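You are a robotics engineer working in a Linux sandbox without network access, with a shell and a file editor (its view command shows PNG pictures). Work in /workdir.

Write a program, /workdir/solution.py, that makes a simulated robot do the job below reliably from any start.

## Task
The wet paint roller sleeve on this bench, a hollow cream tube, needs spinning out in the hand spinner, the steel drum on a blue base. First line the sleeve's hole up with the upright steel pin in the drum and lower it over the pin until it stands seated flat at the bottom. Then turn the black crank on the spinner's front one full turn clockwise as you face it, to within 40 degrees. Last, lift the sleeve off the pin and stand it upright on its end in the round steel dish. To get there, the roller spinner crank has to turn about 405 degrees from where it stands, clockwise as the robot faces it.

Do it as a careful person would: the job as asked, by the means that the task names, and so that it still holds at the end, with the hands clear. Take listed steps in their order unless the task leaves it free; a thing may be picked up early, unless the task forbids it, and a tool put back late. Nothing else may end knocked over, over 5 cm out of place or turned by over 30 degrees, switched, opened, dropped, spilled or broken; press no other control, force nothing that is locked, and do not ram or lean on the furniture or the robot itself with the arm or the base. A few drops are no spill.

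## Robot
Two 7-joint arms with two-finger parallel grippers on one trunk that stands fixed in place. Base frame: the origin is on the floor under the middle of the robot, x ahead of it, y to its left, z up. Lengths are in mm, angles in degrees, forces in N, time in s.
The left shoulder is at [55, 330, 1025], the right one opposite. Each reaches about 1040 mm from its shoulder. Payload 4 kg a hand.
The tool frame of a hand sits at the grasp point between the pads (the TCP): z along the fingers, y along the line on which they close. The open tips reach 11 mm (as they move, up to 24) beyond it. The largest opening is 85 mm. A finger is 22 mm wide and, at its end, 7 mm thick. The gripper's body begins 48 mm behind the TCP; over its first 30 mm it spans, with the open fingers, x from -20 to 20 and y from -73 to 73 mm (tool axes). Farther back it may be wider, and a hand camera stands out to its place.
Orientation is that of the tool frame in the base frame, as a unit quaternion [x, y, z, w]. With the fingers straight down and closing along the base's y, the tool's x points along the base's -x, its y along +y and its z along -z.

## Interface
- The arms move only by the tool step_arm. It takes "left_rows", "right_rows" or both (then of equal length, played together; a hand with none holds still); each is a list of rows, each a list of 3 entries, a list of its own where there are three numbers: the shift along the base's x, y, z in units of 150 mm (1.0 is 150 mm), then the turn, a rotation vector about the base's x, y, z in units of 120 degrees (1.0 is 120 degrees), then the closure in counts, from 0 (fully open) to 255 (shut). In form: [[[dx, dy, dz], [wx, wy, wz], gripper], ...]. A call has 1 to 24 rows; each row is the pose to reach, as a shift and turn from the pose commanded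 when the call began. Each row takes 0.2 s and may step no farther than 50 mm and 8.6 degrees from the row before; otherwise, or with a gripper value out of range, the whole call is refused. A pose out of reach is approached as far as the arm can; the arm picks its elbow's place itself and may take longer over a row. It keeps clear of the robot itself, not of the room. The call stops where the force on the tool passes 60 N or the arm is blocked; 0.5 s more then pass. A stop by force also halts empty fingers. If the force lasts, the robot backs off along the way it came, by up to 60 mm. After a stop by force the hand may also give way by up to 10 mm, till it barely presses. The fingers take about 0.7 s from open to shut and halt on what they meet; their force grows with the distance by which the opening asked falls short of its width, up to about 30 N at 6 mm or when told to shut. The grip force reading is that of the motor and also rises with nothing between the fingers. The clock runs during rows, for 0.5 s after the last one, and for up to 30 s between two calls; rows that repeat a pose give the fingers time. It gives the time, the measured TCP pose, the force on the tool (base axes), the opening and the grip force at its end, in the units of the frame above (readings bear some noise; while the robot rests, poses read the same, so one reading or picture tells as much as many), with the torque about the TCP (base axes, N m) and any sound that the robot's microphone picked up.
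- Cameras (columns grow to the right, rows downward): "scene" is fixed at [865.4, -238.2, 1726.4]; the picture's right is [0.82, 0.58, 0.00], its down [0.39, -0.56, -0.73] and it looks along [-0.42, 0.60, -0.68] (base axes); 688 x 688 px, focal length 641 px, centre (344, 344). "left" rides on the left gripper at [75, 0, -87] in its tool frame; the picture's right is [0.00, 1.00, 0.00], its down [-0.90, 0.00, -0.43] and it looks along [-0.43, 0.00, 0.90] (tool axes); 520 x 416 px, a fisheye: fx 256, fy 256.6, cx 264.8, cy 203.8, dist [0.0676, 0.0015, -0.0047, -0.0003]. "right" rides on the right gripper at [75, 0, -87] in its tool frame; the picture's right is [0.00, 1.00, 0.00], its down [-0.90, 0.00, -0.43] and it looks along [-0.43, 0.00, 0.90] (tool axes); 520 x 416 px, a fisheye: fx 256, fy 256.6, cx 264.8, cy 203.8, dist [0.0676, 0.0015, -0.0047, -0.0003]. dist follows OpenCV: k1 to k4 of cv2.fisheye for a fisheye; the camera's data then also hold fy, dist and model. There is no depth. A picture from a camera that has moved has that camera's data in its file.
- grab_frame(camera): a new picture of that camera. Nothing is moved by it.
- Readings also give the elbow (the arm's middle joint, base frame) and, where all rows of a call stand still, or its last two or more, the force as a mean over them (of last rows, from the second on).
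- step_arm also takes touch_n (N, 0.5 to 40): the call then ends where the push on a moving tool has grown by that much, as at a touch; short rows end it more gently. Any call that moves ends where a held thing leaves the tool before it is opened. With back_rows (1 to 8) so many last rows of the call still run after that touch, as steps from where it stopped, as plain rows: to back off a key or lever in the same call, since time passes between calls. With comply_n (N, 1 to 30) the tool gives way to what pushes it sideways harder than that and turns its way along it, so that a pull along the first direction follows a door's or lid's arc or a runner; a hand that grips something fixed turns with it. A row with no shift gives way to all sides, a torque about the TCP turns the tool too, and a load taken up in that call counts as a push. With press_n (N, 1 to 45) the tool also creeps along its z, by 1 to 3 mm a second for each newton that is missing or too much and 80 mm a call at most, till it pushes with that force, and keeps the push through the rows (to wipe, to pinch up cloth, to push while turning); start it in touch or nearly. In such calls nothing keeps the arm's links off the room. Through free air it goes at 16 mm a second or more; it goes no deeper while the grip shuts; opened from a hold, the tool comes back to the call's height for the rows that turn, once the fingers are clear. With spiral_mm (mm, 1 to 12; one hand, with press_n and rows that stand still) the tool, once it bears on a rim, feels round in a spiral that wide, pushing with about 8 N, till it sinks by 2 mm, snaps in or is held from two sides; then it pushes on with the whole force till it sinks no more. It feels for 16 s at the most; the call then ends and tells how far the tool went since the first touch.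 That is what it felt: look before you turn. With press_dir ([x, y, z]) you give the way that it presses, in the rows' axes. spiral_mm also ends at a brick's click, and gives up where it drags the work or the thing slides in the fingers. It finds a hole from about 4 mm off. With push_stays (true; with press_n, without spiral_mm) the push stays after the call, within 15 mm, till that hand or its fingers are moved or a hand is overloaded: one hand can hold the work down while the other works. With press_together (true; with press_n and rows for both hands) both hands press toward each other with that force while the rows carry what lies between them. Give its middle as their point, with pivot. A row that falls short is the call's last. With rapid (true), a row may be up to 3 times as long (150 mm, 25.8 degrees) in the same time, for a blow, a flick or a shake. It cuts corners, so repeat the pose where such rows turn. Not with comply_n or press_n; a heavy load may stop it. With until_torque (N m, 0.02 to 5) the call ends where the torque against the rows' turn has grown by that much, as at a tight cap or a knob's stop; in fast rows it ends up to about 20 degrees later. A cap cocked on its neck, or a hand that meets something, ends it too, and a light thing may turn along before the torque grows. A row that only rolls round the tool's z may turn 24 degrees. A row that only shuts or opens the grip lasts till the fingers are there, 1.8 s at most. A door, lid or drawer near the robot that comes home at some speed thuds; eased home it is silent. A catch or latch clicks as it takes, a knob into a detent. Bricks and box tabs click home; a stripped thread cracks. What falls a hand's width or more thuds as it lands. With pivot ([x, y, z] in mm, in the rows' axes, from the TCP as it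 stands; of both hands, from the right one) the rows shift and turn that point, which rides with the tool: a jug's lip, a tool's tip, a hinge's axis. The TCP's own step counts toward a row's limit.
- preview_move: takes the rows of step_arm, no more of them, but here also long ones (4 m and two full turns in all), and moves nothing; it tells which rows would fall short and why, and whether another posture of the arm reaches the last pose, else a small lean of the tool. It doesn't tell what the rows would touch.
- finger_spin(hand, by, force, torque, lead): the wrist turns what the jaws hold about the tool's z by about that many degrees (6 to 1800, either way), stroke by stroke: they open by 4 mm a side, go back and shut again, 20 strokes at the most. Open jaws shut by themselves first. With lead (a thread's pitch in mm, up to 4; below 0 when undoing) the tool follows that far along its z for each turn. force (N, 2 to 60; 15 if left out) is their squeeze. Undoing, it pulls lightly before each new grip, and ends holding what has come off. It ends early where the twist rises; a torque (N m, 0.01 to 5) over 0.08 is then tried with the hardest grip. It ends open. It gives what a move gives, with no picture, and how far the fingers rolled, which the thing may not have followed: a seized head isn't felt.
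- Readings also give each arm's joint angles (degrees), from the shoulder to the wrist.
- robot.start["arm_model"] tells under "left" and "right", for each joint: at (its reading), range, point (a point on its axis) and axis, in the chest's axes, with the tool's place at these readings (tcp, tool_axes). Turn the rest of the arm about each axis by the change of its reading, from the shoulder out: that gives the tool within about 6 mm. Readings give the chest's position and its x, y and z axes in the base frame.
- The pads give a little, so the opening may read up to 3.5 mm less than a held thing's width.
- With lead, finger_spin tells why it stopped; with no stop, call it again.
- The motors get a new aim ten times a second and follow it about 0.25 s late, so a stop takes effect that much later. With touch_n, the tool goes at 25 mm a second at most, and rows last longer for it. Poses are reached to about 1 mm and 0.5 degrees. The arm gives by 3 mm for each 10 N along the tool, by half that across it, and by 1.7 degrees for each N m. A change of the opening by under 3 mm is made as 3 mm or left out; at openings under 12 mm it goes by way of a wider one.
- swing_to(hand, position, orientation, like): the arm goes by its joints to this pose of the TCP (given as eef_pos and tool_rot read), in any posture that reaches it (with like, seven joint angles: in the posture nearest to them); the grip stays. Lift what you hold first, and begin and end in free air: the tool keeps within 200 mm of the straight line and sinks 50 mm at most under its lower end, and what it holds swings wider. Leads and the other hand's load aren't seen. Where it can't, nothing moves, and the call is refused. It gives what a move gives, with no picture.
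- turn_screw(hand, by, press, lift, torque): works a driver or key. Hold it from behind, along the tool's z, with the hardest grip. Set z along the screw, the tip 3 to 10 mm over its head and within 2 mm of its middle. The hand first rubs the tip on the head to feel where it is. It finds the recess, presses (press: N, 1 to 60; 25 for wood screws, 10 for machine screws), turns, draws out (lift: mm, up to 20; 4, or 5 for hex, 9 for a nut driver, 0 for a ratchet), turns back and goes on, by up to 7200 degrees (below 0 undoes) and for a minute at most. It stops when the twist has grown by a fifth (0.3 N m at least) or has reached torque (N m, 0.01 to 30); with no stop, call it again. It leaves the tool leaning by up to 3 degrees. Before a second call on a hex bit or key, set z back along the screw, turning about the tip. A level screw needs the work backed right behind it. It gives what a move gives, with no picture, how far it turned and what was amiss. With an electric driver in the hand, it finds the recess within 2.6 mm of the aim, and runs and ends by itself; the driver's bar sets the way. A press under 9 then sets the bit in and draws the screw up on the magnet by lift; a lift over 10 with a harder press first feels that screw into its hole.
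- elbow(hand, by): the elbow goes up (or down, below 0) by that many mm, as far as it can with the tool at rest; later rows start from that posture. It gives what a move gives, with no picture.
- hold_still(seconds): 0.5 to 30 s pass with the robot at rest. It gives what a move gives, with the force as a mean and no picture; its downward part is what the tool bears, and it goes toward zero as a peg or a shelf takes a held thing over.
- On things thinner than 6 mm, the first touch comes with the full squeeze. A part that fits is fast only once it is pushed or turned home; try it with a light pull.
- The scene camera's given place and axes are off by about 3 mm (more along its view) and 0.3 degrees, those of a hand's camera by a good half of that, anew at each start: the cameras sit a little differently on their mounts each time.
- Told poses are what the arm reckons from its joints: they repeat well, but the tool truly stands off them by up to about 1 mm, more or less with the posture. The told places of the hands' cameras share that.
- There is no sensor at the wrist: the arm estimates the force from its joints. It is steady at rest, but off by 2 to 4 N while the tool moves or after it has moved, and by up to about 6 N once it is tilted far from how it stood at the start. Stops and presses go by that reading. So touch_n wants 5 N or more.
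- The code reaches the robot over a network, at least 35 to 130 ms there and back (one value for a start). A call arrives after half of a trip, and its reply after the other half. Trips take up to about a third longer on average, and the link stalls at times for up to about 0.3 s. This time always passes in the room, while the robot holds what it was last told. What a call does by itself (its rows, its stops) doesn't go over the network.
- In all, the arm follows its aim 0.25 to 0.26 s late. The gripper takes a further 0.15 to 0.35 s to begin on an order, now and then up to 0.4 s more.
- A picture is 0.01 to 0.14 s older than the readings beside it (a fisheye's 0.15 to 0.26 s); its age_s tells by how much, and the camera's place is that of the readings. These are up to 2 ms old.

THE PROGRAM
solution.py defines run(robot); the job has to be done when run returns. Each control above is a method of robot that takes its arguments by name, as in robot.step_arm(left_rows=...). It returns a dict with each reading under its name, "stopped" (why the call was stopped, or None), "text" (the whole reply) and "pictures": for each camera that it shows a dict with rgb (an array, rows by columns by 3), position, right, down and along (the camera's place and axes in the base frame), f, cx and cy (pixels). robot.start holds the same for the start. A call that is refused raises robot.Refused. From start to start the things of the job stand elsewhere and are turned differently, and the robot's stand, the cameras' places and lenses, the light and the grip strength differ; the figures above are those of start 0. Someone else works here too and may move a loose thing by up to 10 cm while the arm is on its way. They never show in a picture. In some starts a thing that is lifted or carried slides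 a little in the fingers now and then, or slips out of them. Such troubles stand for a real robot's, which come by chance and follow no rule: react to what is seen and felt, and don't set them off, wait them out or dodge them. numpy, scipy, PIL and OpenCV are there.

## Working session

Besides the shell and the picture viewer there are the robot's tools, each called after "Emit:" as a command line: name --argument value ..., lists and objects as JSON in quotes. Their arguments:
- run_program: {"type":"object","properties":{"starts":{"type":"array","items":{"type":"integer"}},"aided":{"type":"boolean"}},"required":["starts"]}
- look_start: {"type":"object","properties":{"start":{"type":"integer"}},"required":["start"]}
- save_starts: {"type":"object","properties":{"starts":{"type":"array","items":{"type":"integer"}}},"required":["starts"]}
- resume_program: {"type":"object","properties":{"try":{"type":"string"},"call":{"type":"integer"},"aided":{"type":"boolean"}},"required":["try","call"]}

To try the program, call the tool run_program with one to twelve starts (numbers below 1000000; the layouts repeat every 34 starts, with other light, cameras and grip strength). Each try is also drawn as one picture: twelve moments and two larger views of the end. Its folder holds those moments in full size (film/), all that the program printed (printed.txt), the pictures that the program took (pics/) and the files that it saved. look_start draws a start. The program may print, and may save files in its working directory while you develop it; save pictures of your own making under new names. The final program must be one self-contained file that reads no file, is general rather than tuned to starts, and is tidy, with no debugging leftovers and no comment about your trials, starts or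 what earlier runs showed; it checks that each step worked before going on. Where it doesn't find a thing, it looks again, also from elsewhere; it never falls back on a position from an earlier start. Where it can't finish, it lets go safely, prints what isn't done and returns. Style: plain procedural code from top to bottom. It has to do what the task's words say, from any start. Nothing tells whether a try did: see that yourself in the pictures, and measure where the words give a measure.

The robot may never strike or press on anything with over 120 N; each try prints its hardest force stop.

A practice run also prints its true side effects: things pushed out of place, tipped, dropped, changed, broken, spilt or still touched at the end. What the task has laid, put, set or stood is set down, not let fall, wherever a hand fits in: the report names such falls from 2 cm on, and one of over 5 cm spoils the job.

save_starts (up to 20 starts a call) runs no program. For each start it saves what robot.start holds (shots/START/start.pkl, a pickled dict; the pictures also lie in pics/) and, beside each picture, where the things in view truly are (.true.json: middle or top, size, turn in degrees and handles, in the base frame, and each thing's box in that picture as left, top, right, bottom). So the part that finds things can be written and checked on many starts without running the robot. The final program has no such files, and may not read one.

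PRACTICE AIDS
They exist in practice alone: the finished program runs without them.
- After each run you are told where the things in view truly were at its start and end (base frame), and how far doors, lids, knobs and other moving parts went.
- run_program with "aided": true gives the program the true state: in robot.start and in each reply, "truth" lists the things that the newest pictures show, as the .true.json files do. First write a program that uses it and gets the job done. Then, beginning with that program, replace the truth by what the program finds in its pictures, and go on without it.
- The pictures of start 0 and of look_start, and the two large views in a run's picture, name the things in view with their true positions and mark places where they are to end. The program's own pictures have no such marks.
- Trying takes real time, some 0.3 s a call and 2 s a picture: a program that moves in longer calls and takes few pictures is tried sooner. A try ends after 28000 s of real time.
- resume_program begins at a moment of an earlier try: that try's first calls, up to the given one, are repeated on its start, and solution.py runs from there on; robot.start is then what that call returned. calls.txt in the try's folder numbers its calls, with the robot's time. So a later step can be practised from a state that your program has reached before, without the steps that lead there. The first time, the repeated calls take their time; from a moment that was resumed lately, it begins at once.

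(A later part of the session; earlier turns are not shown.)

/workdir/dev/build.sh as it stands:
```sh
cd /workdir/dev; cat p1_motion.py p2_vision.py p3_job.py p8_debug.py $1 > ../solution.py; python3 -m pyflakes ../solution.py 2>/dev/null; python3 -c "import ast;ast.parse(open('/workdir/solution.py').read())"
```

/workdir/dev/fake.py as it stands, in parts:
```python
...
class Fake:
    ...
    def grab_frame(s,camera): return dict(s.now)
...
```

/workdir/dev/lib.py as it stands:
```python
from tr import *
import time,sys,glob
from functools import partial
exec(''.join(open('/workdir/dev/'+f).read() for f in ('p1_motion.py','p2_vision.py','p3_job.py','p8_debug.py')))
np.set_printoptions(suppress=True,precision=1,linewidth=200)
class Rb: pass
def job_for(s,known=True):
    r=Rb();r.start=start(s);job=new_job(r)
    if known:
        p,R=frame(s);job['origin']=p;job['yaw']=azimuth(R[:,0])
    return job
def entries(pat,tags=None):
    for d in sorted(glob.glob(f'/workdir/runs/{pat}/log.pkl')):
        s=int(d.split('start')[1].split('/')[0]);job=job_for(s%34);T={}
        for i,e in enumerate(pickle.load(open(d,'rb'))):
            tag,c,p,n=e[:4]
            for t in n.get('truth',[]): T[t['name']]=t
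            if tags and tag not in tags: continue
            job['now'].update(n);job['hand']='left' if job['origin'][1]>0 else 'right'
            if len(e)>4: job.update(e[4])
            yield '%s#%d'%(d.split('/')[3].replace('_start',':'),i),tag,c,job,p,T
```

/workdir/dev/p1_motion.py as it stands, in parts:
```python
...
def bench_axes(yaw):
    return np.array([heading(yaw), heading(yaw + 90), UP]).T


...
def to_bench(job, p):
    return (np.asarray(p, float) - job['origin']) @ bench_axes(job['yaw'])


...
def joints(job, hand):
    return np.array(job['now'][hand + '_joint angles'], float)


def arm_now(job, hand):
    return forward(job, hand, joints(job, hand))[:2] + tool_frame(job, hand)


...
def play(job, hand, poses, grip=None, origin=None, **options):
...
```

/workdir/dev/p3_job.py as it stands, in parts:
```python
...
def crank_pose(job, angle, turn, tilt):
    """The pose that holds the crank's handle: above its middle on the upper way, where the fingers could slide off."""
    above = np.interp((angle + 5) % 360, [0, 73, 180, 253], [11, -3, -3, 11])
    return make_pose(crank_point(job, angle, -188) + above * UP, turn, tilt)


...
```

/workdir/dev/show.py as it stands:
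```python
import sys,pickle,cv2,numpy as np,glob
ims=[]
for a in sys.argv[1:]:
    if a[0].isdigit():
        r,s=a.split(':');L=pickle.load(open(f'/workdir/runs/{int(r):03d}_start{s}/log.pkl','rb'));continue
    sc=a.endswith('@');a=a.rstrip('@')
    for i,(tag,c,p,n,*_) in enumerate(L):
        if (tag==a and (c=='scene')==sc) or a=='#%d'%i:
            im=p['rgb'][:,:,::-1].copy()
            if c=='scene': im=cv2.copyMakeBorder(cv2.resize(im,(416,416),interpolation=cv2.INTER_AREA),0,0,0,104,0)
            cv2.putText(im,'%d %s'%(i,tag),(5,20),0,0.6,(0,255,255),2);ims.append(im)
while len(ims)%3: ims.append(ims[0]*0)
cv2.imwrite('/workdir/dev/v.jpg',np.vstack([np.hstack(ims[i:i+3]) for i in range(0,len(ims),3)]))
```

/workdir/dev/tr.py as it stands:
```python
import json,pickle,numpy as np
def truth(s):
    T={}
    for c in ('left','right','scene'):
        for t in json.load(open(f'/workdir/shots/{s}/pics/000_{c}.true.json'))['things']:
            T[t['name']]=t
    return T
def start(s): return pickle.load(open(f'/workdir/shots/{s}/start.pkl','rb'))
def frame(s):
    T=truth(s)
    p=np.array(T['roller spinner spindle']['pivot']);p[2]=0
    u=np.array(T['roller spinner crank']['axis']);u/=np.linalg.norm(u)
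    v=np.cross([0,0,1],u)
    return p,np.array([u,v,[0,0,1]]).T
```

```bash
cd /workdir/dev; python3 - <<'EOF'
from lib import *
for name,tag,c,job,p,T in entries('011_start7'):
    h=job['hand'];print(name,tag,c,to_bench(job,job['now'][h+'_eef_pos']),to_bench(job,T['wet roller sleeve']['centre']),T['wet roller sleeve']['yaw'])
print(to_bench(job,arm_now(job,h)[0][1]))
for name,tag,c,job,p,T in entries('011_start10',('see_crank',)):
    h=job['hand'];print(name,c,to_bench(job,job['now'][h+'_eef_pos']),joints(job,h))
print(to_bench(job,arm_now(job,h)[0][1]),job['arms'][h]['range'].T)
for name,tag,c,job,p,T in entries('011_start17',('still_held',)):
    h=job['hand'];print(name,c,to_bench(job,job['now'][h+'_eef_pos']))
print(sorted(set((tuple(to_bench(j,[55,330*np.sign(j['origin'][1]),0])[:2].round(-1).astype(int).tolist()),tuple(to_bench(j,[55,-330*np.sign(j['origin'][1]),0])[:2].round(-1).astype(int).tolist())) for j in map(job_for,range(34)))))
EOF
python3 show.py 11:7 '#6' '#8' '#9' '#11' '#13' 11:10 see_crank@ | head; sed -n 30,40p ../runs/011_start10/out.txt; grep -n "" ../runs/011_start10/calls.txt | sed -n 36,48p
```

```text
011:7#0 survey right [  -0.1    0.2 1225.2] [263.7  96.1 970. ] -111.0
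011:7#1 survey right [   0.3    0.1 1224.7] [263.7  96.1 970. ] -111.0
011:7#2 survey scene [   7.4   -4.8 1224.7] [270.7  91.3 970. ] -111.0
011:7#3 see_top right [ 272.4   94.  1119.1] [270.   93.5 970. ] -111.0
011:7#4 see_top right [ 270.8   93.2 1035.3] [270.   93.5 970. ] -111.0
011:7#5 still_held right [ 270.1   93.  1113.9] [ 270.    93.5 1048. ] -112.0
011:7#6 still_held right [ 107.3   37.1 1305.2] [290.   49.8 907. ] 21.0
011:7#7 search right [ 107.3   37.1 1305.2] [290.   49.8 907. ] 21.0
011:7#8 search scene [ 107.3   37.1 1305.2] [290.   49.8 907. ] 21.0
011:7#9 search right [ -20.   189.9 1200. ] [290.   49.8 907. ] 21.0
011:7#10 search scene [ -20.   189.9 1200. ] [290.   49.8 907. ] 21.0
011:7#11 search right [-170.3  150.2 1200. ] [290.   49.8 907. ] 21.0
011:7#12 search scene [-170.3  150.2 1200. ] [290.   49.8 907. ] 21.0
011:7#13 search right [ 119.6  169.9 1179.9] [290.   49.8 907. ] 21.0
011:7#14 search scene [ 119.6  169.9 1179.9] [290.   49.8 907. ] 21.0
011:7#15 search right [ -20.   -89.9 1239.9] [290.   49.8 907. ] 21.0
011:7#16 search scene [ -20.   -89.9 1239.9] [290.   49.8 907. ] 21.0
[-406.6   63.6 1025.1]
011:10#9 right [-187.5  -42.5 1107.9] [   9.7   36.   134.2  105.2  -25.3  100.4 -100. ]
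011:10#10 scene [-187.5  -42.5 1107.9] [   9.7   36.   134.2  105.2  -25.3  100.4 -100. ]
011:10#11 right [-186.9   29.1 1107.8] [  23.7   40.4  140.2  107.4  -25.5  104.1 -108. ]
011:10#12 scene [-186.9   29.1 1107.8] [  23.7   40.4  140.2  107.4  -25.5  104.1 -108. ]
011:10#13 right [-188.1   27.9 1108.2] [-130.8  -23.2  -44.9  105.   -16.2   91.9 -137.8]
011:10#14 scene [-188.1   27.9 1108.2] [-130.8  -23.2  -44.9  105.   -16.2   91.9 -137.8]
011:10#15 right [-188.1  -59.3 1107.9] [-131.7  -12.   -42.4  102.1   -8.3   86.8 -135.1]
011:10#16 scene [-188.1  -59.3 1107.9] [-131.7  -12.   -42.4  102.1   -8.3   86.8 -135.1]
[-408.5   65.  1024.9] [[-175. -126. -175.    2. -175. -117. -175.]
 [ 175.  126.  175.  145.  175.  117.  175.]]
011:17#5 left [ 156.4  269.6 1114.9]
011:17#6 left [ 150.7  249.  1210.6]
011:17#11 left [ 156.9  259.9 1110.7]
011:17#12 left [  -0.6   -0.1 1305.4]
011:17#13 left [  -1.     0.2 1299.3]
011:17#21 left [  -0.3   -0.7 1303.2]
011:17#23 left [-147.2  237.  1117.1]
011:17#25 left [-148.   237.2 1051.6]
[((-620, -70), (-620, 590)), ((-620, -20), (-620, 640)), ((-510, -130), (-970, 330)), ((-510, 350), (-970, -110)), ((-460, 70), (-920, 530)), ((-460, 300), (-920, -160)), ((-460, 400), (-920, -60)), ((-410, -130), (-870, 330)), ((-410, 20), (-870, 480)), ((-410, 70), (-870, 530)), ((-410, 120), (-870, 580)), ((-410, 350), (-870, -110)), ((-410, 450), (-870, -10)), ((-400, 150), (-1060, 150)), ((-400, 200), (-1060, 200)), ((-400, 350), (-1060, 350)), ((-350, 200), (-1010, 200))]
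99 cranking 253.2 w 21.6 10.1 F [2.2 1.7 -2.4] | true 250.8
103 cranking 357.3 w 21.3 9.7 F [1.4 -2.2 0.7] | true 351.3
108 crank [356.4] 0.46 | true 351.3
108 dish [-148.1 218.7] 0.56 | true [1.9 -0.5]
108 swing ((7.2 33 25 1) -15.0 41.0)
117 top [0.2 0.1 1184.1] 0.65 | true [-0.1 -0.6 2.1]
122 top [0.2 0.5 1182.1] 0.57 | true [0.2 -0.4 0.1]
128 held [0.9 0.1 -1.8] 0.59 [0.4 0.5 -0.2 0.8] 0.74 w 46.0 6.3
132 dish [-147.3 219.1] 0.47 | true [2.7 -0.1]
132 carry ((1.4 25 0) -15.0)
137 held [0.2 0.0 -0.1] 0.61 [-0.1 -0.5 9.8 0.7] 0.76 w 41.1 14.1
36:36 61.0 s swing_to
37:37 62.0 s hold_still
38:38 62.1 s grab_frame
39:39 62.2 s grab_frame
40:40 64.5 s step_arm
41:41 66.0 s step_arm
42:42 69.6 s step_arm
43:43 71.2 s step_arm
44:44 73.1 s step_arm
45:45 75.7 s step_arm
46:46 76.8 s hold_still
47:47 77.0 s grab_frame
48:48 77.2 s grab_frame
```

View /workdir/dev/v.jpg

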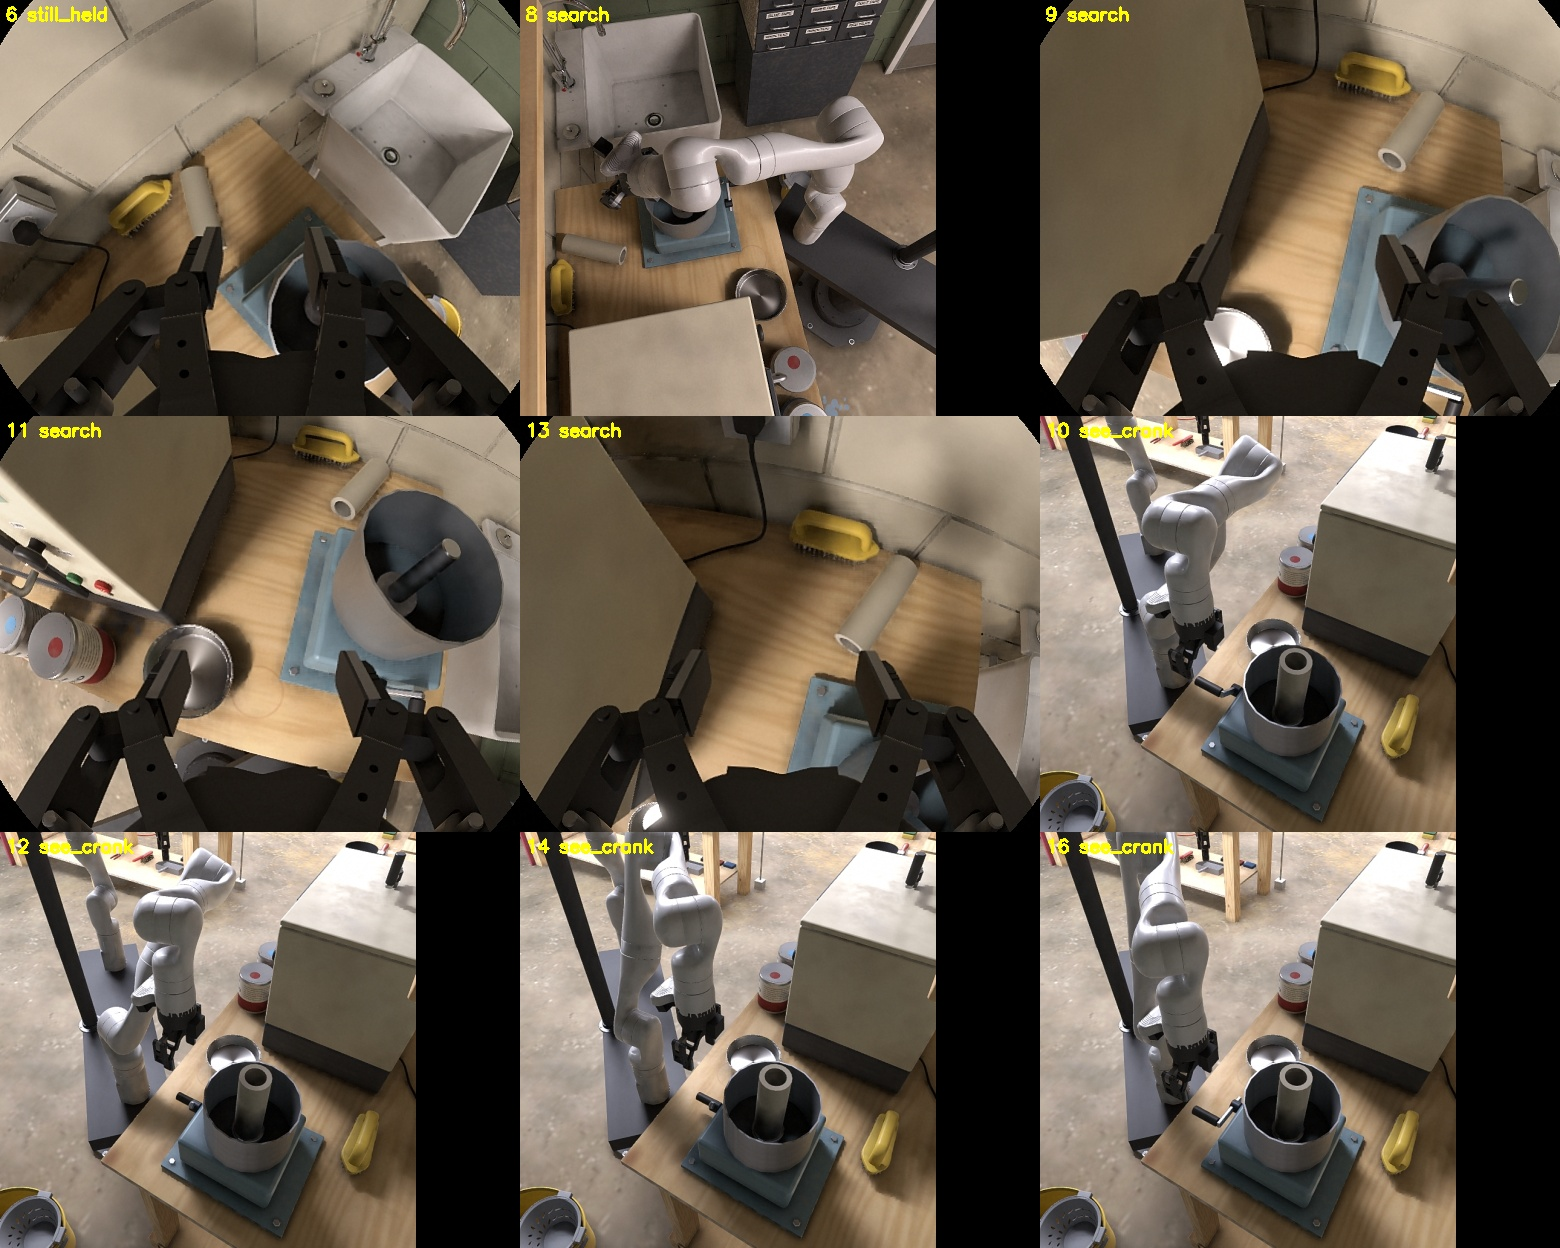

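```bash
cd /workdir/dev; cat > p9_exp.py <<'EOF'

def run(robot):
    np.set_printoptions(suppress=True, precision=1, linewidth=200)
    print(sorted(robot.start.keys()))
    job = {'robot': robot, 'now': dict(robot.start), 'origin': np.array([296., -663, 0]), 'yaw': -45.54, 'grip': {'right': 201}}
    hand = 'right'
    A = np.linspace(-41.7, 93.3, 16)
    for angles in (A, [93.3, 93.3, 93.3], [93.3, 100], [100, 109], [109, 118], [118, 127]):
        path = [crank_pose(job, a, job['yaw'] + 180, 0) for a in angles]
        play(job, hand, path[1:], origin=path[0]); n = job['now']
        T = {t['name']: t for t in n.get('truth', [])}
        print(n['t'], n['stopped'], to_bench(job, path[-1][:3]), to_bench(job, n['right_eef_pos']), np.array(n['right_wrist_force']) @ bench_axes(job['yaw']), n['right_torque'], n['right_joint angles'], T.get('roller spinner crank', {}).get('now'))
        if angles is A: robot.grab_frame(camera='scene'); robot.grab_frame(camera='right'); print(n['text'][:400])
EOF
sh build.sh p9_exp.py
```

```text
(no output)
```

Emit:
resume_program --try "011_start10" --call 41 --aided true

```text
start 10: the program ran to its end; ended at 74 s after 8 calls; force stops 0; side effects: spinner crank is still touched; picture: runs/012_start10/film.png
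truly, at the start (base frame, mm): wet roller sleeve middle [552.0, -604.0, 970.0], turned -119.0 degrees; roller spinner spindle floor top [296.0, -663.0, 1002.0], turned -135.0 degrees; roller spinner crank middle [171.0, -572.0, 999.0], turned to -45.0 degrees (shut 0.0, open 360.0); steel parts dish middle [347.0, -403.0, 901.0], turned 109.0 degrees; roller spinner spindle middle [296.0, -663.0, 1039.0], turned to -180.0 degrees (shut 0.0, open 360.0); paint shaker door middle [631.0, -162.0, 1131.0], turned to 0.0 degrees (shut 0.0, open 110.0); paint shaker timer dial middle [480.0, -302.0, 1160.0], turned to 0.0 degrees (shut 0.0, open 240.0); barn red paint can middle [487.0, -175.0, 941.0], turned -135.0 degrees; paint shaker start button middle [504.0, -292.0, 1070.0], slid to -0.0 (shut 0.0, open 4.0); sky blue paint can middle [578.0, -83.0, 941.0], turned -135.0 degrees; paint shaker stop button middle [469.0, -327.0, 1070.0], slid to -0.0 (shut 0.0, open 4.0)
truly, at the end (base frame, mm): wet roller sleeve middle [296.0, -663.0, 1092.0], turned 131.0 degrees; roller spinner crank middle [203.0, -541.0, 948.0], turned to 127.4 degrees (shut 0.0, open 360.0); steel parts dish middle [347.0, -403.0, 901.0], turned 109.0 degrees; roller spinner spindle middle [296.0, -663.0, 1039.0], turned to 509.5 degrees (shut 0.0, open 360.0); paint shaker stop button middle [469.0, -327.0, 1070.0], slid to -0.0 (shut 0.0, open 4.0); paint shaker start button middle [504.0, -292.0, 1070.0], slid to -0.0 (shut 0.0, open 4.0); paint shaker timer dial middle [480.0, -302.0, 1160.0], turned to 0.0 degrees (shut 0.0, open 240.0); scrubbing brush middle [558.0, -722.0, 922.0], turned -135.0 degrees; barn red paint can middle [487.0, -175.0, 941.0], turned -135.0 degrees
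truly, parts that move: roller spinner crank turns from 0 (shut) to 360 (open) degrees: -45 at the start, -45 to 127.4 on the way, 127.4 at the end; roller spinner spindle turns from 0 (shut) to 360 (open) degrees: -180 at the start, -180 to 509.5 on the way, 509.5 at the end; paint shaker door turns from 0 (shut) to 110 (open) degrees: 0 at the start, 0 to 0 on the way, 0 at the end; paint shaker timer dial turns from 0 (shut) to 240 (open) degrees: 0 at the start, 0 to 0 on the way, 0 at the end; paint shaker start button slides from 0 (shut) to 4 (open) mm: -0 at the start, -0 to -0 on the way, -0 at the end; paint shaker stop button slides from 0 (shut) to 4 (open) mm: -0 at the start, -0 to -0 on the way, -0 at the end; paint shaker cradle slides from -12 (shut) to 12 (open) mm: -0 at the start, -0 to -0 on the way, -0 at the end; paint shaker clamp plate slides from 0 (shut) to 50 (open) mm: 0 at the start, 0 to 0 on the way, 0 at the end
['arm_model', 'chest axes', 'chest position', 'left_eef_pos', 'left_elbow', 'left_gripper_force', 'left_gripper_width', 'left_joint angles', 'left_tool_rot', 'left_torque', 'left_wrist_force', 'pictures', "right joints allow a turn about the tool's z of", 'right_eef_pos', 'right_elbow', 'right_gripper_force', 'right_gripper_width', 'right_joint angles', 'right_tool_rot', 'right_torque', 'right_wrist_force', 'stopped', 't', 'text', 'truth']
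69.6 None [-188.     3.5  912.1] [-186.9  -12.   912.8] [ -2.9 -34.2  -1. ] [1.11, -1.56, -0.67] [3.3, 41.9, 114.0, 135.7, -41.3, 72.2, -92.9] 80.4
t: 69.6
left_eef_pos: [289.6, 248.4, 1212.3]
left_tool_rot: [-0.001, 1.0, 0.0, 0.0]
left_wrist_force: [1.6, 3.1, 0.9]
left_torque: [-0.33, 0.3, -0.27]
left_gripper_width: 85.3
left_gripper_force: 0.1
left_joint angles: [34.1, -8.7, 11.8, 83.8, 1.8, 104.8, 157.9]
left_elbow: [10.8, 370.1, 1441.0]
right_eef_pos: [156.5, -538.0, 912.8]
right_tool_rot: [0.4, 0.916, 0.017, 0.014]
right_wrist_force: [-2
70.7 None [-188.     3.5  912.1] [-186.9  -12.   912.8] [ -2.9 -34.5  -0.9] [1.21, -1.54, -0.7] [3.3, 41.9, 114.0, 135.7, -41.3, 72.2, -92.9] 80.5
71.5 None [-188.    10.4  912.9] [-185.9    4.   916.5] [ -1.  -13.2   8. ] [-0.27, -0.87, -0.06] [9.5, 43.7, 118.3, 136.8, -41.4, 72.8, -93.8] 95.8
72.2 None [-188.    19.5  915.3] [-186.3   17.2  917.9] [ 1.4 -3.1  7. ] [-0.14, 0.09, 0.17] [12.5, 46.0, 119.1, 136.3, -40.8, 74.8, -96.3] 108.9
73.0 None [-188.    28.2  919. ] [-186.5   25.7  919.7] [ 3.3 -3.9  3.1] [-0.18, -0.01, 0.17] [14.5, 46.7, 120.4, 136.3, -40.6, 76.0, -97.4] 117.9
73.7 None [-188.    36.1  924.1] [-186.7   34.2  924.2] [ 1.7 -5.   0.5] [-0.04, -0.21, 0.12] [16.4, 47.3, 121.8, 135.9, -40.1, 77.7, -98.9] 127.4
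```

```bash
cd /workdir/dev && sh build.sh && wc -l p*.py ../solution.py && cat p1_motion.py
```

```text
   392 p1_motion.py
   245 p2_vision.py
   408 p3_job.py
    39 p8_debug.py
   112 p9_aided.py
    13 p9_exp.py
  1084 ../solution.py
  2293 total
from functools import partial

import cv2
import numpy as np
from scipy.ndimage import maximum_filter
from scipy.spatial.transform import Rotation

BENCH_Z = 880.0
SLEEVE_R, HOLE_R, SLEEVE_LEN = 29.5, 19.7, 180.0
DRUM_R, DRUM_Z = 95.0, 1110.0
PIN_Z, SEAT_Z = 1128.0, 1002.0
CRANK_Z, CRANK_R = 975.0, 60.0
DISH_R, DISH_Z, DISH_FLOOR_Z = 75.0, 920.0, 894.0
UP = np.array([0.0, 0.0, 1.0])
HANDS = ('left', 'right')
OUTLINES = [[(-150, -130, 886), (150, -130, 886), (150, 130, 886), (-150, 130, 886), (-150, -130, 886)],
            [(-280, 900, 880), (-280, 350, 880), (-280, -187, 880), (400, -187, 880)]]
MACHINES = np.array([
    [-110, -110, 880, 110, 110, 972],       # spinner's housing
    [-112, 327, 880, 232, 870, 1295],       # paint shaker
    [-265, 425, 880, -155, 665, 1005],      # paint cans
], float)
FURNITURE = np.array([
    *MACHINES,
    [-280, -190, 600, 420, 2000, 880],      # bench
    [-150, -130, 880, 150, 130, 890],       # spinner's plate
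    [-140, 345, 1050, -110, 430, 1190],     # shaker's dial and buttons
    [-170, 465, 1050, -110, 495, 1210],     # its door handle
    [5, 540, 1290, 115, 650, 1400],         # its clamp screw
    [148, -157, 1558, 420, 2000, 2000],     # shelf
    [410, -2000, 0, 600, 2000, 2500],       # wall
    [350, 230, 1060, 420, 350, 1180],       # socket
    [-200, -1000, 0, 420, -290, 930],       # sink
    [305, 65, 880, 365, 220, 965],          # scrubbing brush
], float)
CRANK_SWEEP = np.array([[-210, -72, 903, -110, 72, 1047]], float)


def unit(v):
    return v / np.linalg.norm(v, axis=-1, keepdims=True)


def wrap(deg):
    return (deg + 180.0) % 360.0 - 180.0


def heading(deg):
    return np.array([np.cos(np.radians(deg)), np.sin(np.radians(deg)), 0.0])


def azimuth(v):
    return np.degrees(np.arctan2(v[1], v[0]))


def bench_axes(yaw):
    return np.array([heading(yaw), heading(yaw + 90), UP]).T


def to_base(job, p):
    return np.asarray(p, float) @ bench_axes(job['yaw']).T + job['origin']


def to_bench(job, p):
    return (np.asarray(p, float) - job['origin']) @ bench_axes(job['yaw'])


def make_pose(p, turn, tilt):
    return np.array([p[0], p[1], p[2], turn, tilt], float)


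def raised(pose, z):
    return make_pose([pose[0], pose[1], z], pose[3], pose[4])


def tool_axes(pose):
    out, s, c = heading(pose[3]), np.sin(np.radians(pose[4])), np.cos(np.radians(pose[4]))
    return np.array([c * out + s * UP, heading(pose[3] - 90), s * out - c * UP]).T


def tool_frame(job, hand):
    now = job['now']
    return np.array(now[hand + '_eef_pos']), Rotation.from_quat(now[hand + '_tool_rot']).as_matrix()


def pose_now(job, hand):
    p, axes = tool_frame(job, hand)
    turn = azimuth(axes[:, 1]) + 90
    return make_pose(p, turn, np.degrees(np.arctan2(axes[:, 2] @ heading(turn), -axes[2, 2])))


def forward(job, hand, q):
    model = job['arms'][hand]
    rot, shift = np.eye(3), job['chest'].copy()
    points, axes = np.zeros((7, 3)), np.zeros((7, 3))
    for i in range(7):
        axis, point = model['axis'][i], model['point'][i]
        points[i], axes[i] = rot @ point + shift, rot @ axis
        rot = rot @ cv2.Rodrigues(axis * np.radians(q[i] - model['at'][i]))[0]
        shift = points[i] - rot @ point
    return points, axes, rot @ model['tcp'] + shift, rot @ model['tool_axes'].T


def reach(job, hand, q, pose):
    limits = job['arms'][hand]['range']
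    want = tool_axes(pose)
    for _ in range(6):
        points, axes, tcp, rot = forward(job, hand, q)
        error = np.r_[pose[:3] - tcp, 300 * cv2.Rodrigues(want @ rot.T)[0].ravel()]
        if np.abs(error).max() < 1.5:
            return q, (points, axes, tcp, rot)
        jac = np.vstack([np.cross(axes, tcp - points).T, 300 * axes.T])
        free = np.clip(np.minimum(q - limits[:, 0], limits[:, 1] - q) / 10, 0.02, 1)
        step = jac.T @ np.linalg.solve(jac @ jac.T + 25 * np.eye(6), error)
        free[step * (q - limits.mean(1)) < 0] = 1
        step = free * (jac.T @ np.linalg.solve(jac * free @ jac.T + 25 * np.eye(6), error))
        q = np.clip(q + np.degrees(step) / max(1, np.abs(step).max() / 0.3), limits[:, 0] - 0.6, limits[:, 1] + 0.6)
    return None, None


def arm_balls(arm, opening):
    points, axes, tcp, rot = arm
    half = opening / 2
    tip = 21 - 10 * (opening / 85) ** 2
    balls = [(0, 0, z, 46) for z in (-150, -190, -230, -270)]
    balls += [(0, 0, -110, 40), (0, 0, -80, 32), (81, 0, -97, 22), (56, 0, -118, 15), (-48, 0, -106, 28)]
    for s in (-1, 1):
        balls += [(55, 25 * s, -158, 28), (0, s * (half + 2), tip - 8, 12), (0, s * (half + 6), tip - 28, 14),
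                  (0, s * (half + 13), tip - 53, 20), (0, s * (46 + half / 4), -74, 20)]
    balls = np.array(balls, float)
    balls[:, :3] = balls[:, :3] @ rot.T + tcp
    shoulder, elbow, wrist = points[1], points[3], points[5]
    links = np.vstack([wrist + 28 * axes[5], wrist - 28 * axes[5], np.linspace(wrist, elbow, 7)[1:-1],
                       elbow + 30 * axes[3], elbow - 30 * axes[3], np.linspace(elbow, shoulder, 8)[1:]])
    return np.vstack([balls, np.c_[links, [44] * 2 + [46] * 5 + [52] * 9]])


def box_gap(balls, boxes):
    p = balls[:, None, :3]
    d = np.maximum(boxes[:, :3] - p, p - boxes[:, 3:])
    return (np.linalg.norm(np.maximum(d, 0), axis=2) + np.minimum(d.max(2), 0) - balls[:, 3:]).min()


def tube_gap(balls, a, b, radius):
    """Least distance of the balls from the cylinder from a to b."""
    a, b = np.asarray(a, float), np.asarray(b, float)
    d, axis = balls[:, :3] - (a + b) / 2, unit(b - a)
    along = d @ axis
    side = np.linalg.norm(d - along[:, None] * axis, axis=1) - radius
    over = np.abs(along) - np.linalg.norm(b - a) / 2
    return (np.hypot(np.maximum(side, 0), np.maximum(over, 0)) + np.minimum(np.maximum(side, over), 0) - balls[:, 3]).min()


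def joints(job, hand):
    return np.array(job['now'][hand + '_joint angles'], float)


def arm_now(job, hand):
    return forward(job, hand, joints(job, hand))[:2] + tool_frame(job, hand)


def other_arm(job, hand):
    return arm_balls(arm_now(job, HANDS[hand == 'left']), 85)


def held_ends(job):
    """Top and foot of the sleeve in the hand, in the base frame."""
    p, axes = tool_frame(job, job['hand'])
    return job['held'] @ axes.T + p


def clearance(job, arm, opening, other, near):
    """Least gap between the arm, with what it holds, and everything that isn't named in near."""
    balls = arm_balls(arm, opening)
    local = np.c_[to_bench(job, balls[:, :3]), balls[:, 3]]
    local[-14:, 3] += 10
    shoulder = arm[0][1]
    gaps = [box_gap(local, FURNITURE), tube_gap(local, BENCH_Z * UP, DRUM_Z * UP, DRUM_R + 2),
            tube_gap(balls[:-14], shoulder - 600 * UP, shoulder + 50 * UP, 70),
            tube_gap(balls, [60, 0, 0], [60, 0, 3000], 50),
            (np.linalg.norm(balls[:, None, :3] - other[:, :3], axis=2) - balls[:, 3:] - other[:, 3]).min() - 30]
    if job['dish'] is not None:
        gaps.append(tube_gap(balls, job['dish'], job['dish'] + DISH_Z * UP, DISH_R))
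    if 'crank' not in near:
        gaps.append(box_gap(local, CRANK_SWEEP))
    if 'sleeve' not in near and job['held'] is not None:
        load = np.c_[to_bench(job, np.linspace(*job['held'], 9)[1:-1] @ arm[3].T + arm[2]), [SLEEVE_R + 3] * 7]
        gaps += [box_gap(load, FURNITURE) + 12, box_gap(load, CRANK_SWEEP),
                 tube_gap(load, BENCH_Z * UP, PIN_Z * UP, DRUM_R + 12) + 18]
    elif 'sleeve' not in near and job['sleeve'] is not None:
        gaps.append(tube_gap(balls, *job['sleeve'], SLEEVE_R))
    return min(gaps)


def crowding(gap):
    return max(0, 35 - gap) ** 2 / 150 + max(0, 8 - gap) * 3


def strain(job, hand, q):
    limits = job['arms'][hand]['range']
    slack = min((q - limits[:, 0] - [0, 0, 0, 12, 0, 0, 0]).min(), (limits[:, 1] - q).min())
    return max(0, 15 - slack) ** 2 / 100


def between(a, b, step_mm, step_deg):
    turn = np.hypot(b[3] - a[3], b[4] - a[4])
    n = int(np.ceil(max(np.linalg.norm(b[:3] - a[:3]) / step_mm, turn / step_deg, 1)))
    return np.linspace(a, b, n + 1)[1:]


def rehearse(job, hand, q, last, legs, other, bound):
    cost, least = 0.0, np.inf
    for pose, opening, near in legs:
        worst = 0.0
        for step in between(last, pose, 35, 12):
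            q_next, arm = reach(job, hand, q, step)
            if q_next is None:
                return np.inf, -np.inf
            gap = clearance(job, arm, opening, other, near)
            cost += np.abs(q_next - q).max() / 150
            worst = max(worst, crowding(gap) + strain(job, hand, q_next))
            q, least = q_next, min(least, gap)
            if cost + worst > bound:
                return np.inf, -np.inf
        cost, last = cost + worst, pose
    return cost, least


def zyz(rot):
    first = np.degrees([np.arctan2(rot[1, 2], rot[0, 2]), np.arccos(np.clip(rot[2, 2], -1, 1)),
                        np.arctan2(rot[2, 1], -rot[2, 0])])
    return first, wrap(first * [1, -1, 1] + [180, 0, 180])


def postures(job, hand, pose, swivel):
    points, axes, tcp, rot = forward(job, hand, np.zeros(7))
    upper, fore, last = np.diff([points[1, 2], points[3, 2], points[5, 2], tcp[2]])
    want = tool_axes(pose)
    span = pose[:3] - last * want[:, 2] - points[1]
    far = np.linalg.norm(span)
    if not upper - fore < far < upper + fore:
        return []
    side = unit(np.cross(UP, span))
    hinge = np.cos(np.radians(swivel)) * side + np.sin(np.radians(swivel)) * np.cross(span / far, side)
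    rise = np.arccos((upper ** 2 + far ** 2 - fore ** 2) / (2 * upper * far))
    bend = np.arccos((far ** 2 - upper ** 2 - fore ** 2) / (2 * upper * fore))
    along = cv2.Rodrigues(-rise * hinge)[0] @ span / far
    frame = np.array([np.cross(hinge, along), hinge, along]).T
    shoulder = min(zyz(frame), key=lambda a: abs(a[2]) + 0.5 * abs(a[0]))
    limits = job['arms'][hand]['range']
    found = []
    for wrist in zyz((cv2.Rodrigues(bend * hinge)[0] @ frame).T @ want @ rot.T):
        q = np.r_[shoulder, np.degrees(bend), wrist] * np.sign(axes.sum(1))
        if (q > limits[:, 0]).all() and (q < limits[:, 1]).all():
            found.append(reach(job, hand, q, pose))
    return [(q, arm) for q, arm in found if q is not None]


def swing_cost(job, hand, stops, opening, other, bound):
    cost, worst, least = 0.0, 0.0, np.inf
    for a, b in zip(stops, stops[1:]):
        cost += 0.3 + np.abs(b - a).max() / 150
        ends = np.array([forward(job, hand, q)[2] for q in (a, b)])
        for share in np.linspace(0, 1, int(np.abs((b - a) * [1, 1, 1, 1, 0.5, 0.5, 0.2]).max() / 2.5) + 3)[1:]:
            arm = forward(job, hand, a + (b - a) * share)
            gap = clearance(job, arm, opening, other, ())
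            worst, least = max(worst, crowding(gap - 80 * share * (1 - share))), min(least, gap)
            stray = np.linalg.norm(arm[2] - ends[0] - share * (ends[1] - ends[0]))
            if cost + worst > bound or stray > 170 or arm[2][2] < ends[:, 2].min() - 35:
                return np.inf, -np.inf
    return cost + worst, least


def plan_swing(job, hand, options, attempt):
    other, q_now = other_arm(job, hand), joints(job, hand)
    firsts = []
    for extra, legs in options:
        for swivel in (0, -20, 20, -40, 40, -60, 60):
            for q, arm in postures(job, hand, legs[0][0], swivel):
                gap = clearance(job, arm, legs[0][1], other, legs[0][2])
                cost = extra + (swivel / 50) ** 2 + crowding(gap) + strain(job, hand, q) + np.abs(q - q_now).max() / 150
                firsts.append((cost, gap, q, legs))
    goals, bound = [], 80.0
    for cost, gap, q, legs in sorted(firsts, key=lambda f: f[0]):
        if cost < bound:
            more, least = rehearse(job, hand, q, legs[0][0], legs[1:], other, bound - cost)
            if min(gap, least) > 0:
                goals.append((cost + more, q, legs, min(gap, least)))
                bound = min(bound, cost + more + 2)
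    goals = sorted(goals, key=lambda g: g[0])[:8]
    rng = np.random.default_rng(attempt)
    best, best_cost, best_gap = None, 200.0, -np.inf
    for trial in range(len(goals) if attempt else 0, 400 if goals else 0):
        if trial >= len(goals) and (best_gap > 24 or (best_gap > 8 and trial > 100)):
            break
        cost, q, legs, dbg = goals[trial % len(goals)]
        stops = [q_now, q]
        if trial >= len(goals):
            via = q_now + (q - q_now) * np.clip(rng.uniform() + rng.normal(0, 0.2, 7), 0, 1) + rng.normal([0, -10, 0, 0, 0, 0, 0], 12)
            stops.insert(1, np.clip(via, *(job['arms'][hand]['range'] + [8, -8]).T))
        more, least = swing_cost(job, hand, stops, legs[0][1], other, best_cost - cost)
        if least > 0:
            best, best_cost, best_gap = (stops[1:], [leg[0] for leg in legs]), cost + more, least
            job['dbg'] = (round(best_cost, 1), round(dbg), round(least), len(stops) - 1)
    return best


def plan_carry(job, hand, options):
    other, here = other_arm(job, hand), pose_now(job, hand)
    rng = np.random.default_rng(0)
    routes = []
    for extra, legs in options:
        turn = wrap(legs[0][0][3] - here[3])
        for way in [turn] + ([turn - 360 * np.sign(turn)] if abs(turn) > 90 else []):
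            shift = np.array([0, 0, 0, here[3] + way - legs[0][0][3], 0])
            routes.append((extra, [(pose + shift, opening, near) for pose, opening, near in legs]))
    routes.sort(key=lambda route: route[0] + abs(route[1][0][0][3] - here[3]) / 100)
    best, best_cost, best_gap = None, 80.0, -np.inf
    for trial in range(2 * len(routes) + 400):
        if trial >= 2 * len(routes) and (best_gap > 15 or (best_gap > 4 and trial > 2 * len(routes) + 60)):
            break
        extra, legs = routes[trial % len(routes)]
        goal = legs[0][0]
        if trial >= 2 * len(routes):
            via = here + (goal - here) * rng.uniform(0, 1, 3)[[0, 0, 0, 1, 2]] + rng.normal(0, [50, 50, 0, 15, 0])
            via[2] += rng.uniform(0, 1) ** 0.4 * (max(here[2], goal[2]) + 30 - via[2])
            legs = [(via,) + legs[0][1:]] + legs
        elif trial < len(routes):
            via = raised(here if here[2] < goal[2] else goal, max(here[2], goal[2]))
            legs = [(via,) + legs[0][1:]] + legs
        cost, least = rehearse(job, hand, joints(job, hand), here, legs, other, best_cost - extra)
        if least > 0:
            best, best_cost, best_gap = [leg[0] for leg in legs], cost + extra, least
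            job['dbg'] = (round(best_cost, 1), round(least), trial)
    return best


def swing(job, options):
    """Swings the empty hand to the first pose of the best option and gives that option's poses, or None."""
    hand = job['hand']
    for attempt in range(4):
        plan = plan_swing(job, hand, options, attempt)
        dbg(job, 'swing', plan and (job['dbg'], wrap(plan[1][0][3] - job['yaw']), plan[1][0][4]))
        if plan is None:
            return None
        stops, poses = plan
        for q in stops:
            p, axes = (poses[0][:3], tool_axes(poses[0])) if q is stops[-1] else forward(job, hand, q)[2:]
            try:
                job['now'].update(job['robot'].swing_to(hand=hand, position=p.tolist(), like=q.tolist(),
                                                        orientation=Rotation.from_matrix(axes).as_quat().tolist()))
            except job['robot'].Refused as e:
                dbg(job, 'REFUSED', str(e))
                break
            if job['now']['stopped']:
                dbg(job, 'STOPPED swing', job['now']['stopped'])
                break
        else:
            return poses
    return None


def play(job, hand, poses, grip=None, origin=None, **options):
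    if grip is not None:
        job['grip'][hand] = grip
    p, axes = tool_frame(job, hand) if origin is None else (origin[:3], tool_axes(origin))
    rows = [[((pose[:3] - p) / 150).tolist(),
             (Rotation.from_matrix(tool_axes(pose) @ axes.T).as_rotvec(degrees=True) / 120).tolist(),
             int(job['grip'][hand])] for pose in poses]
    reply = job['robot'].step_arm(**{hand + '_rows': rows}, **options)
    job['now'].update(reply)
    if reply['stopped']: dbg(job, 'stop', reply['stopped'][11:60])
    return reply['stopped']


def move(job, hand, targets, step_mm=40.0, step_deg=8.0, **options):
    poses, last = [], pose_now(job, hand)
    last[3] = targets[0][3] + wrap(last[3] - targets[0][3]) if options.pop('short', True) else last[3]
    for target in targets:
        poses += list(between(last, target, step_mm, step_deg))
        last = target
    for part in np.array_split(np.array(poses), int(np.ceil(len(poses) / 24))):
        stopped = play(job, hand, part, **options)
        if stopped:
            return stopped
    return None


def new_job(robot):
    start = robot.start
    return {'robot': robot, 'now': dict(start), 'chest': np.array(start['chest position']),
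            'arms': {h: {k: np.array(v, float) for k, v in start['arm_model'][h].items()} for h in ('left', 'right')},
            'grip': {'left': 0, 'right': 0}, 'held': None, 'sleeve': None, 'dish': None, 'scene_shift': np.zeros(3), 'origin': None, 'hand': None, 'mount': np.zeros(3)}
```

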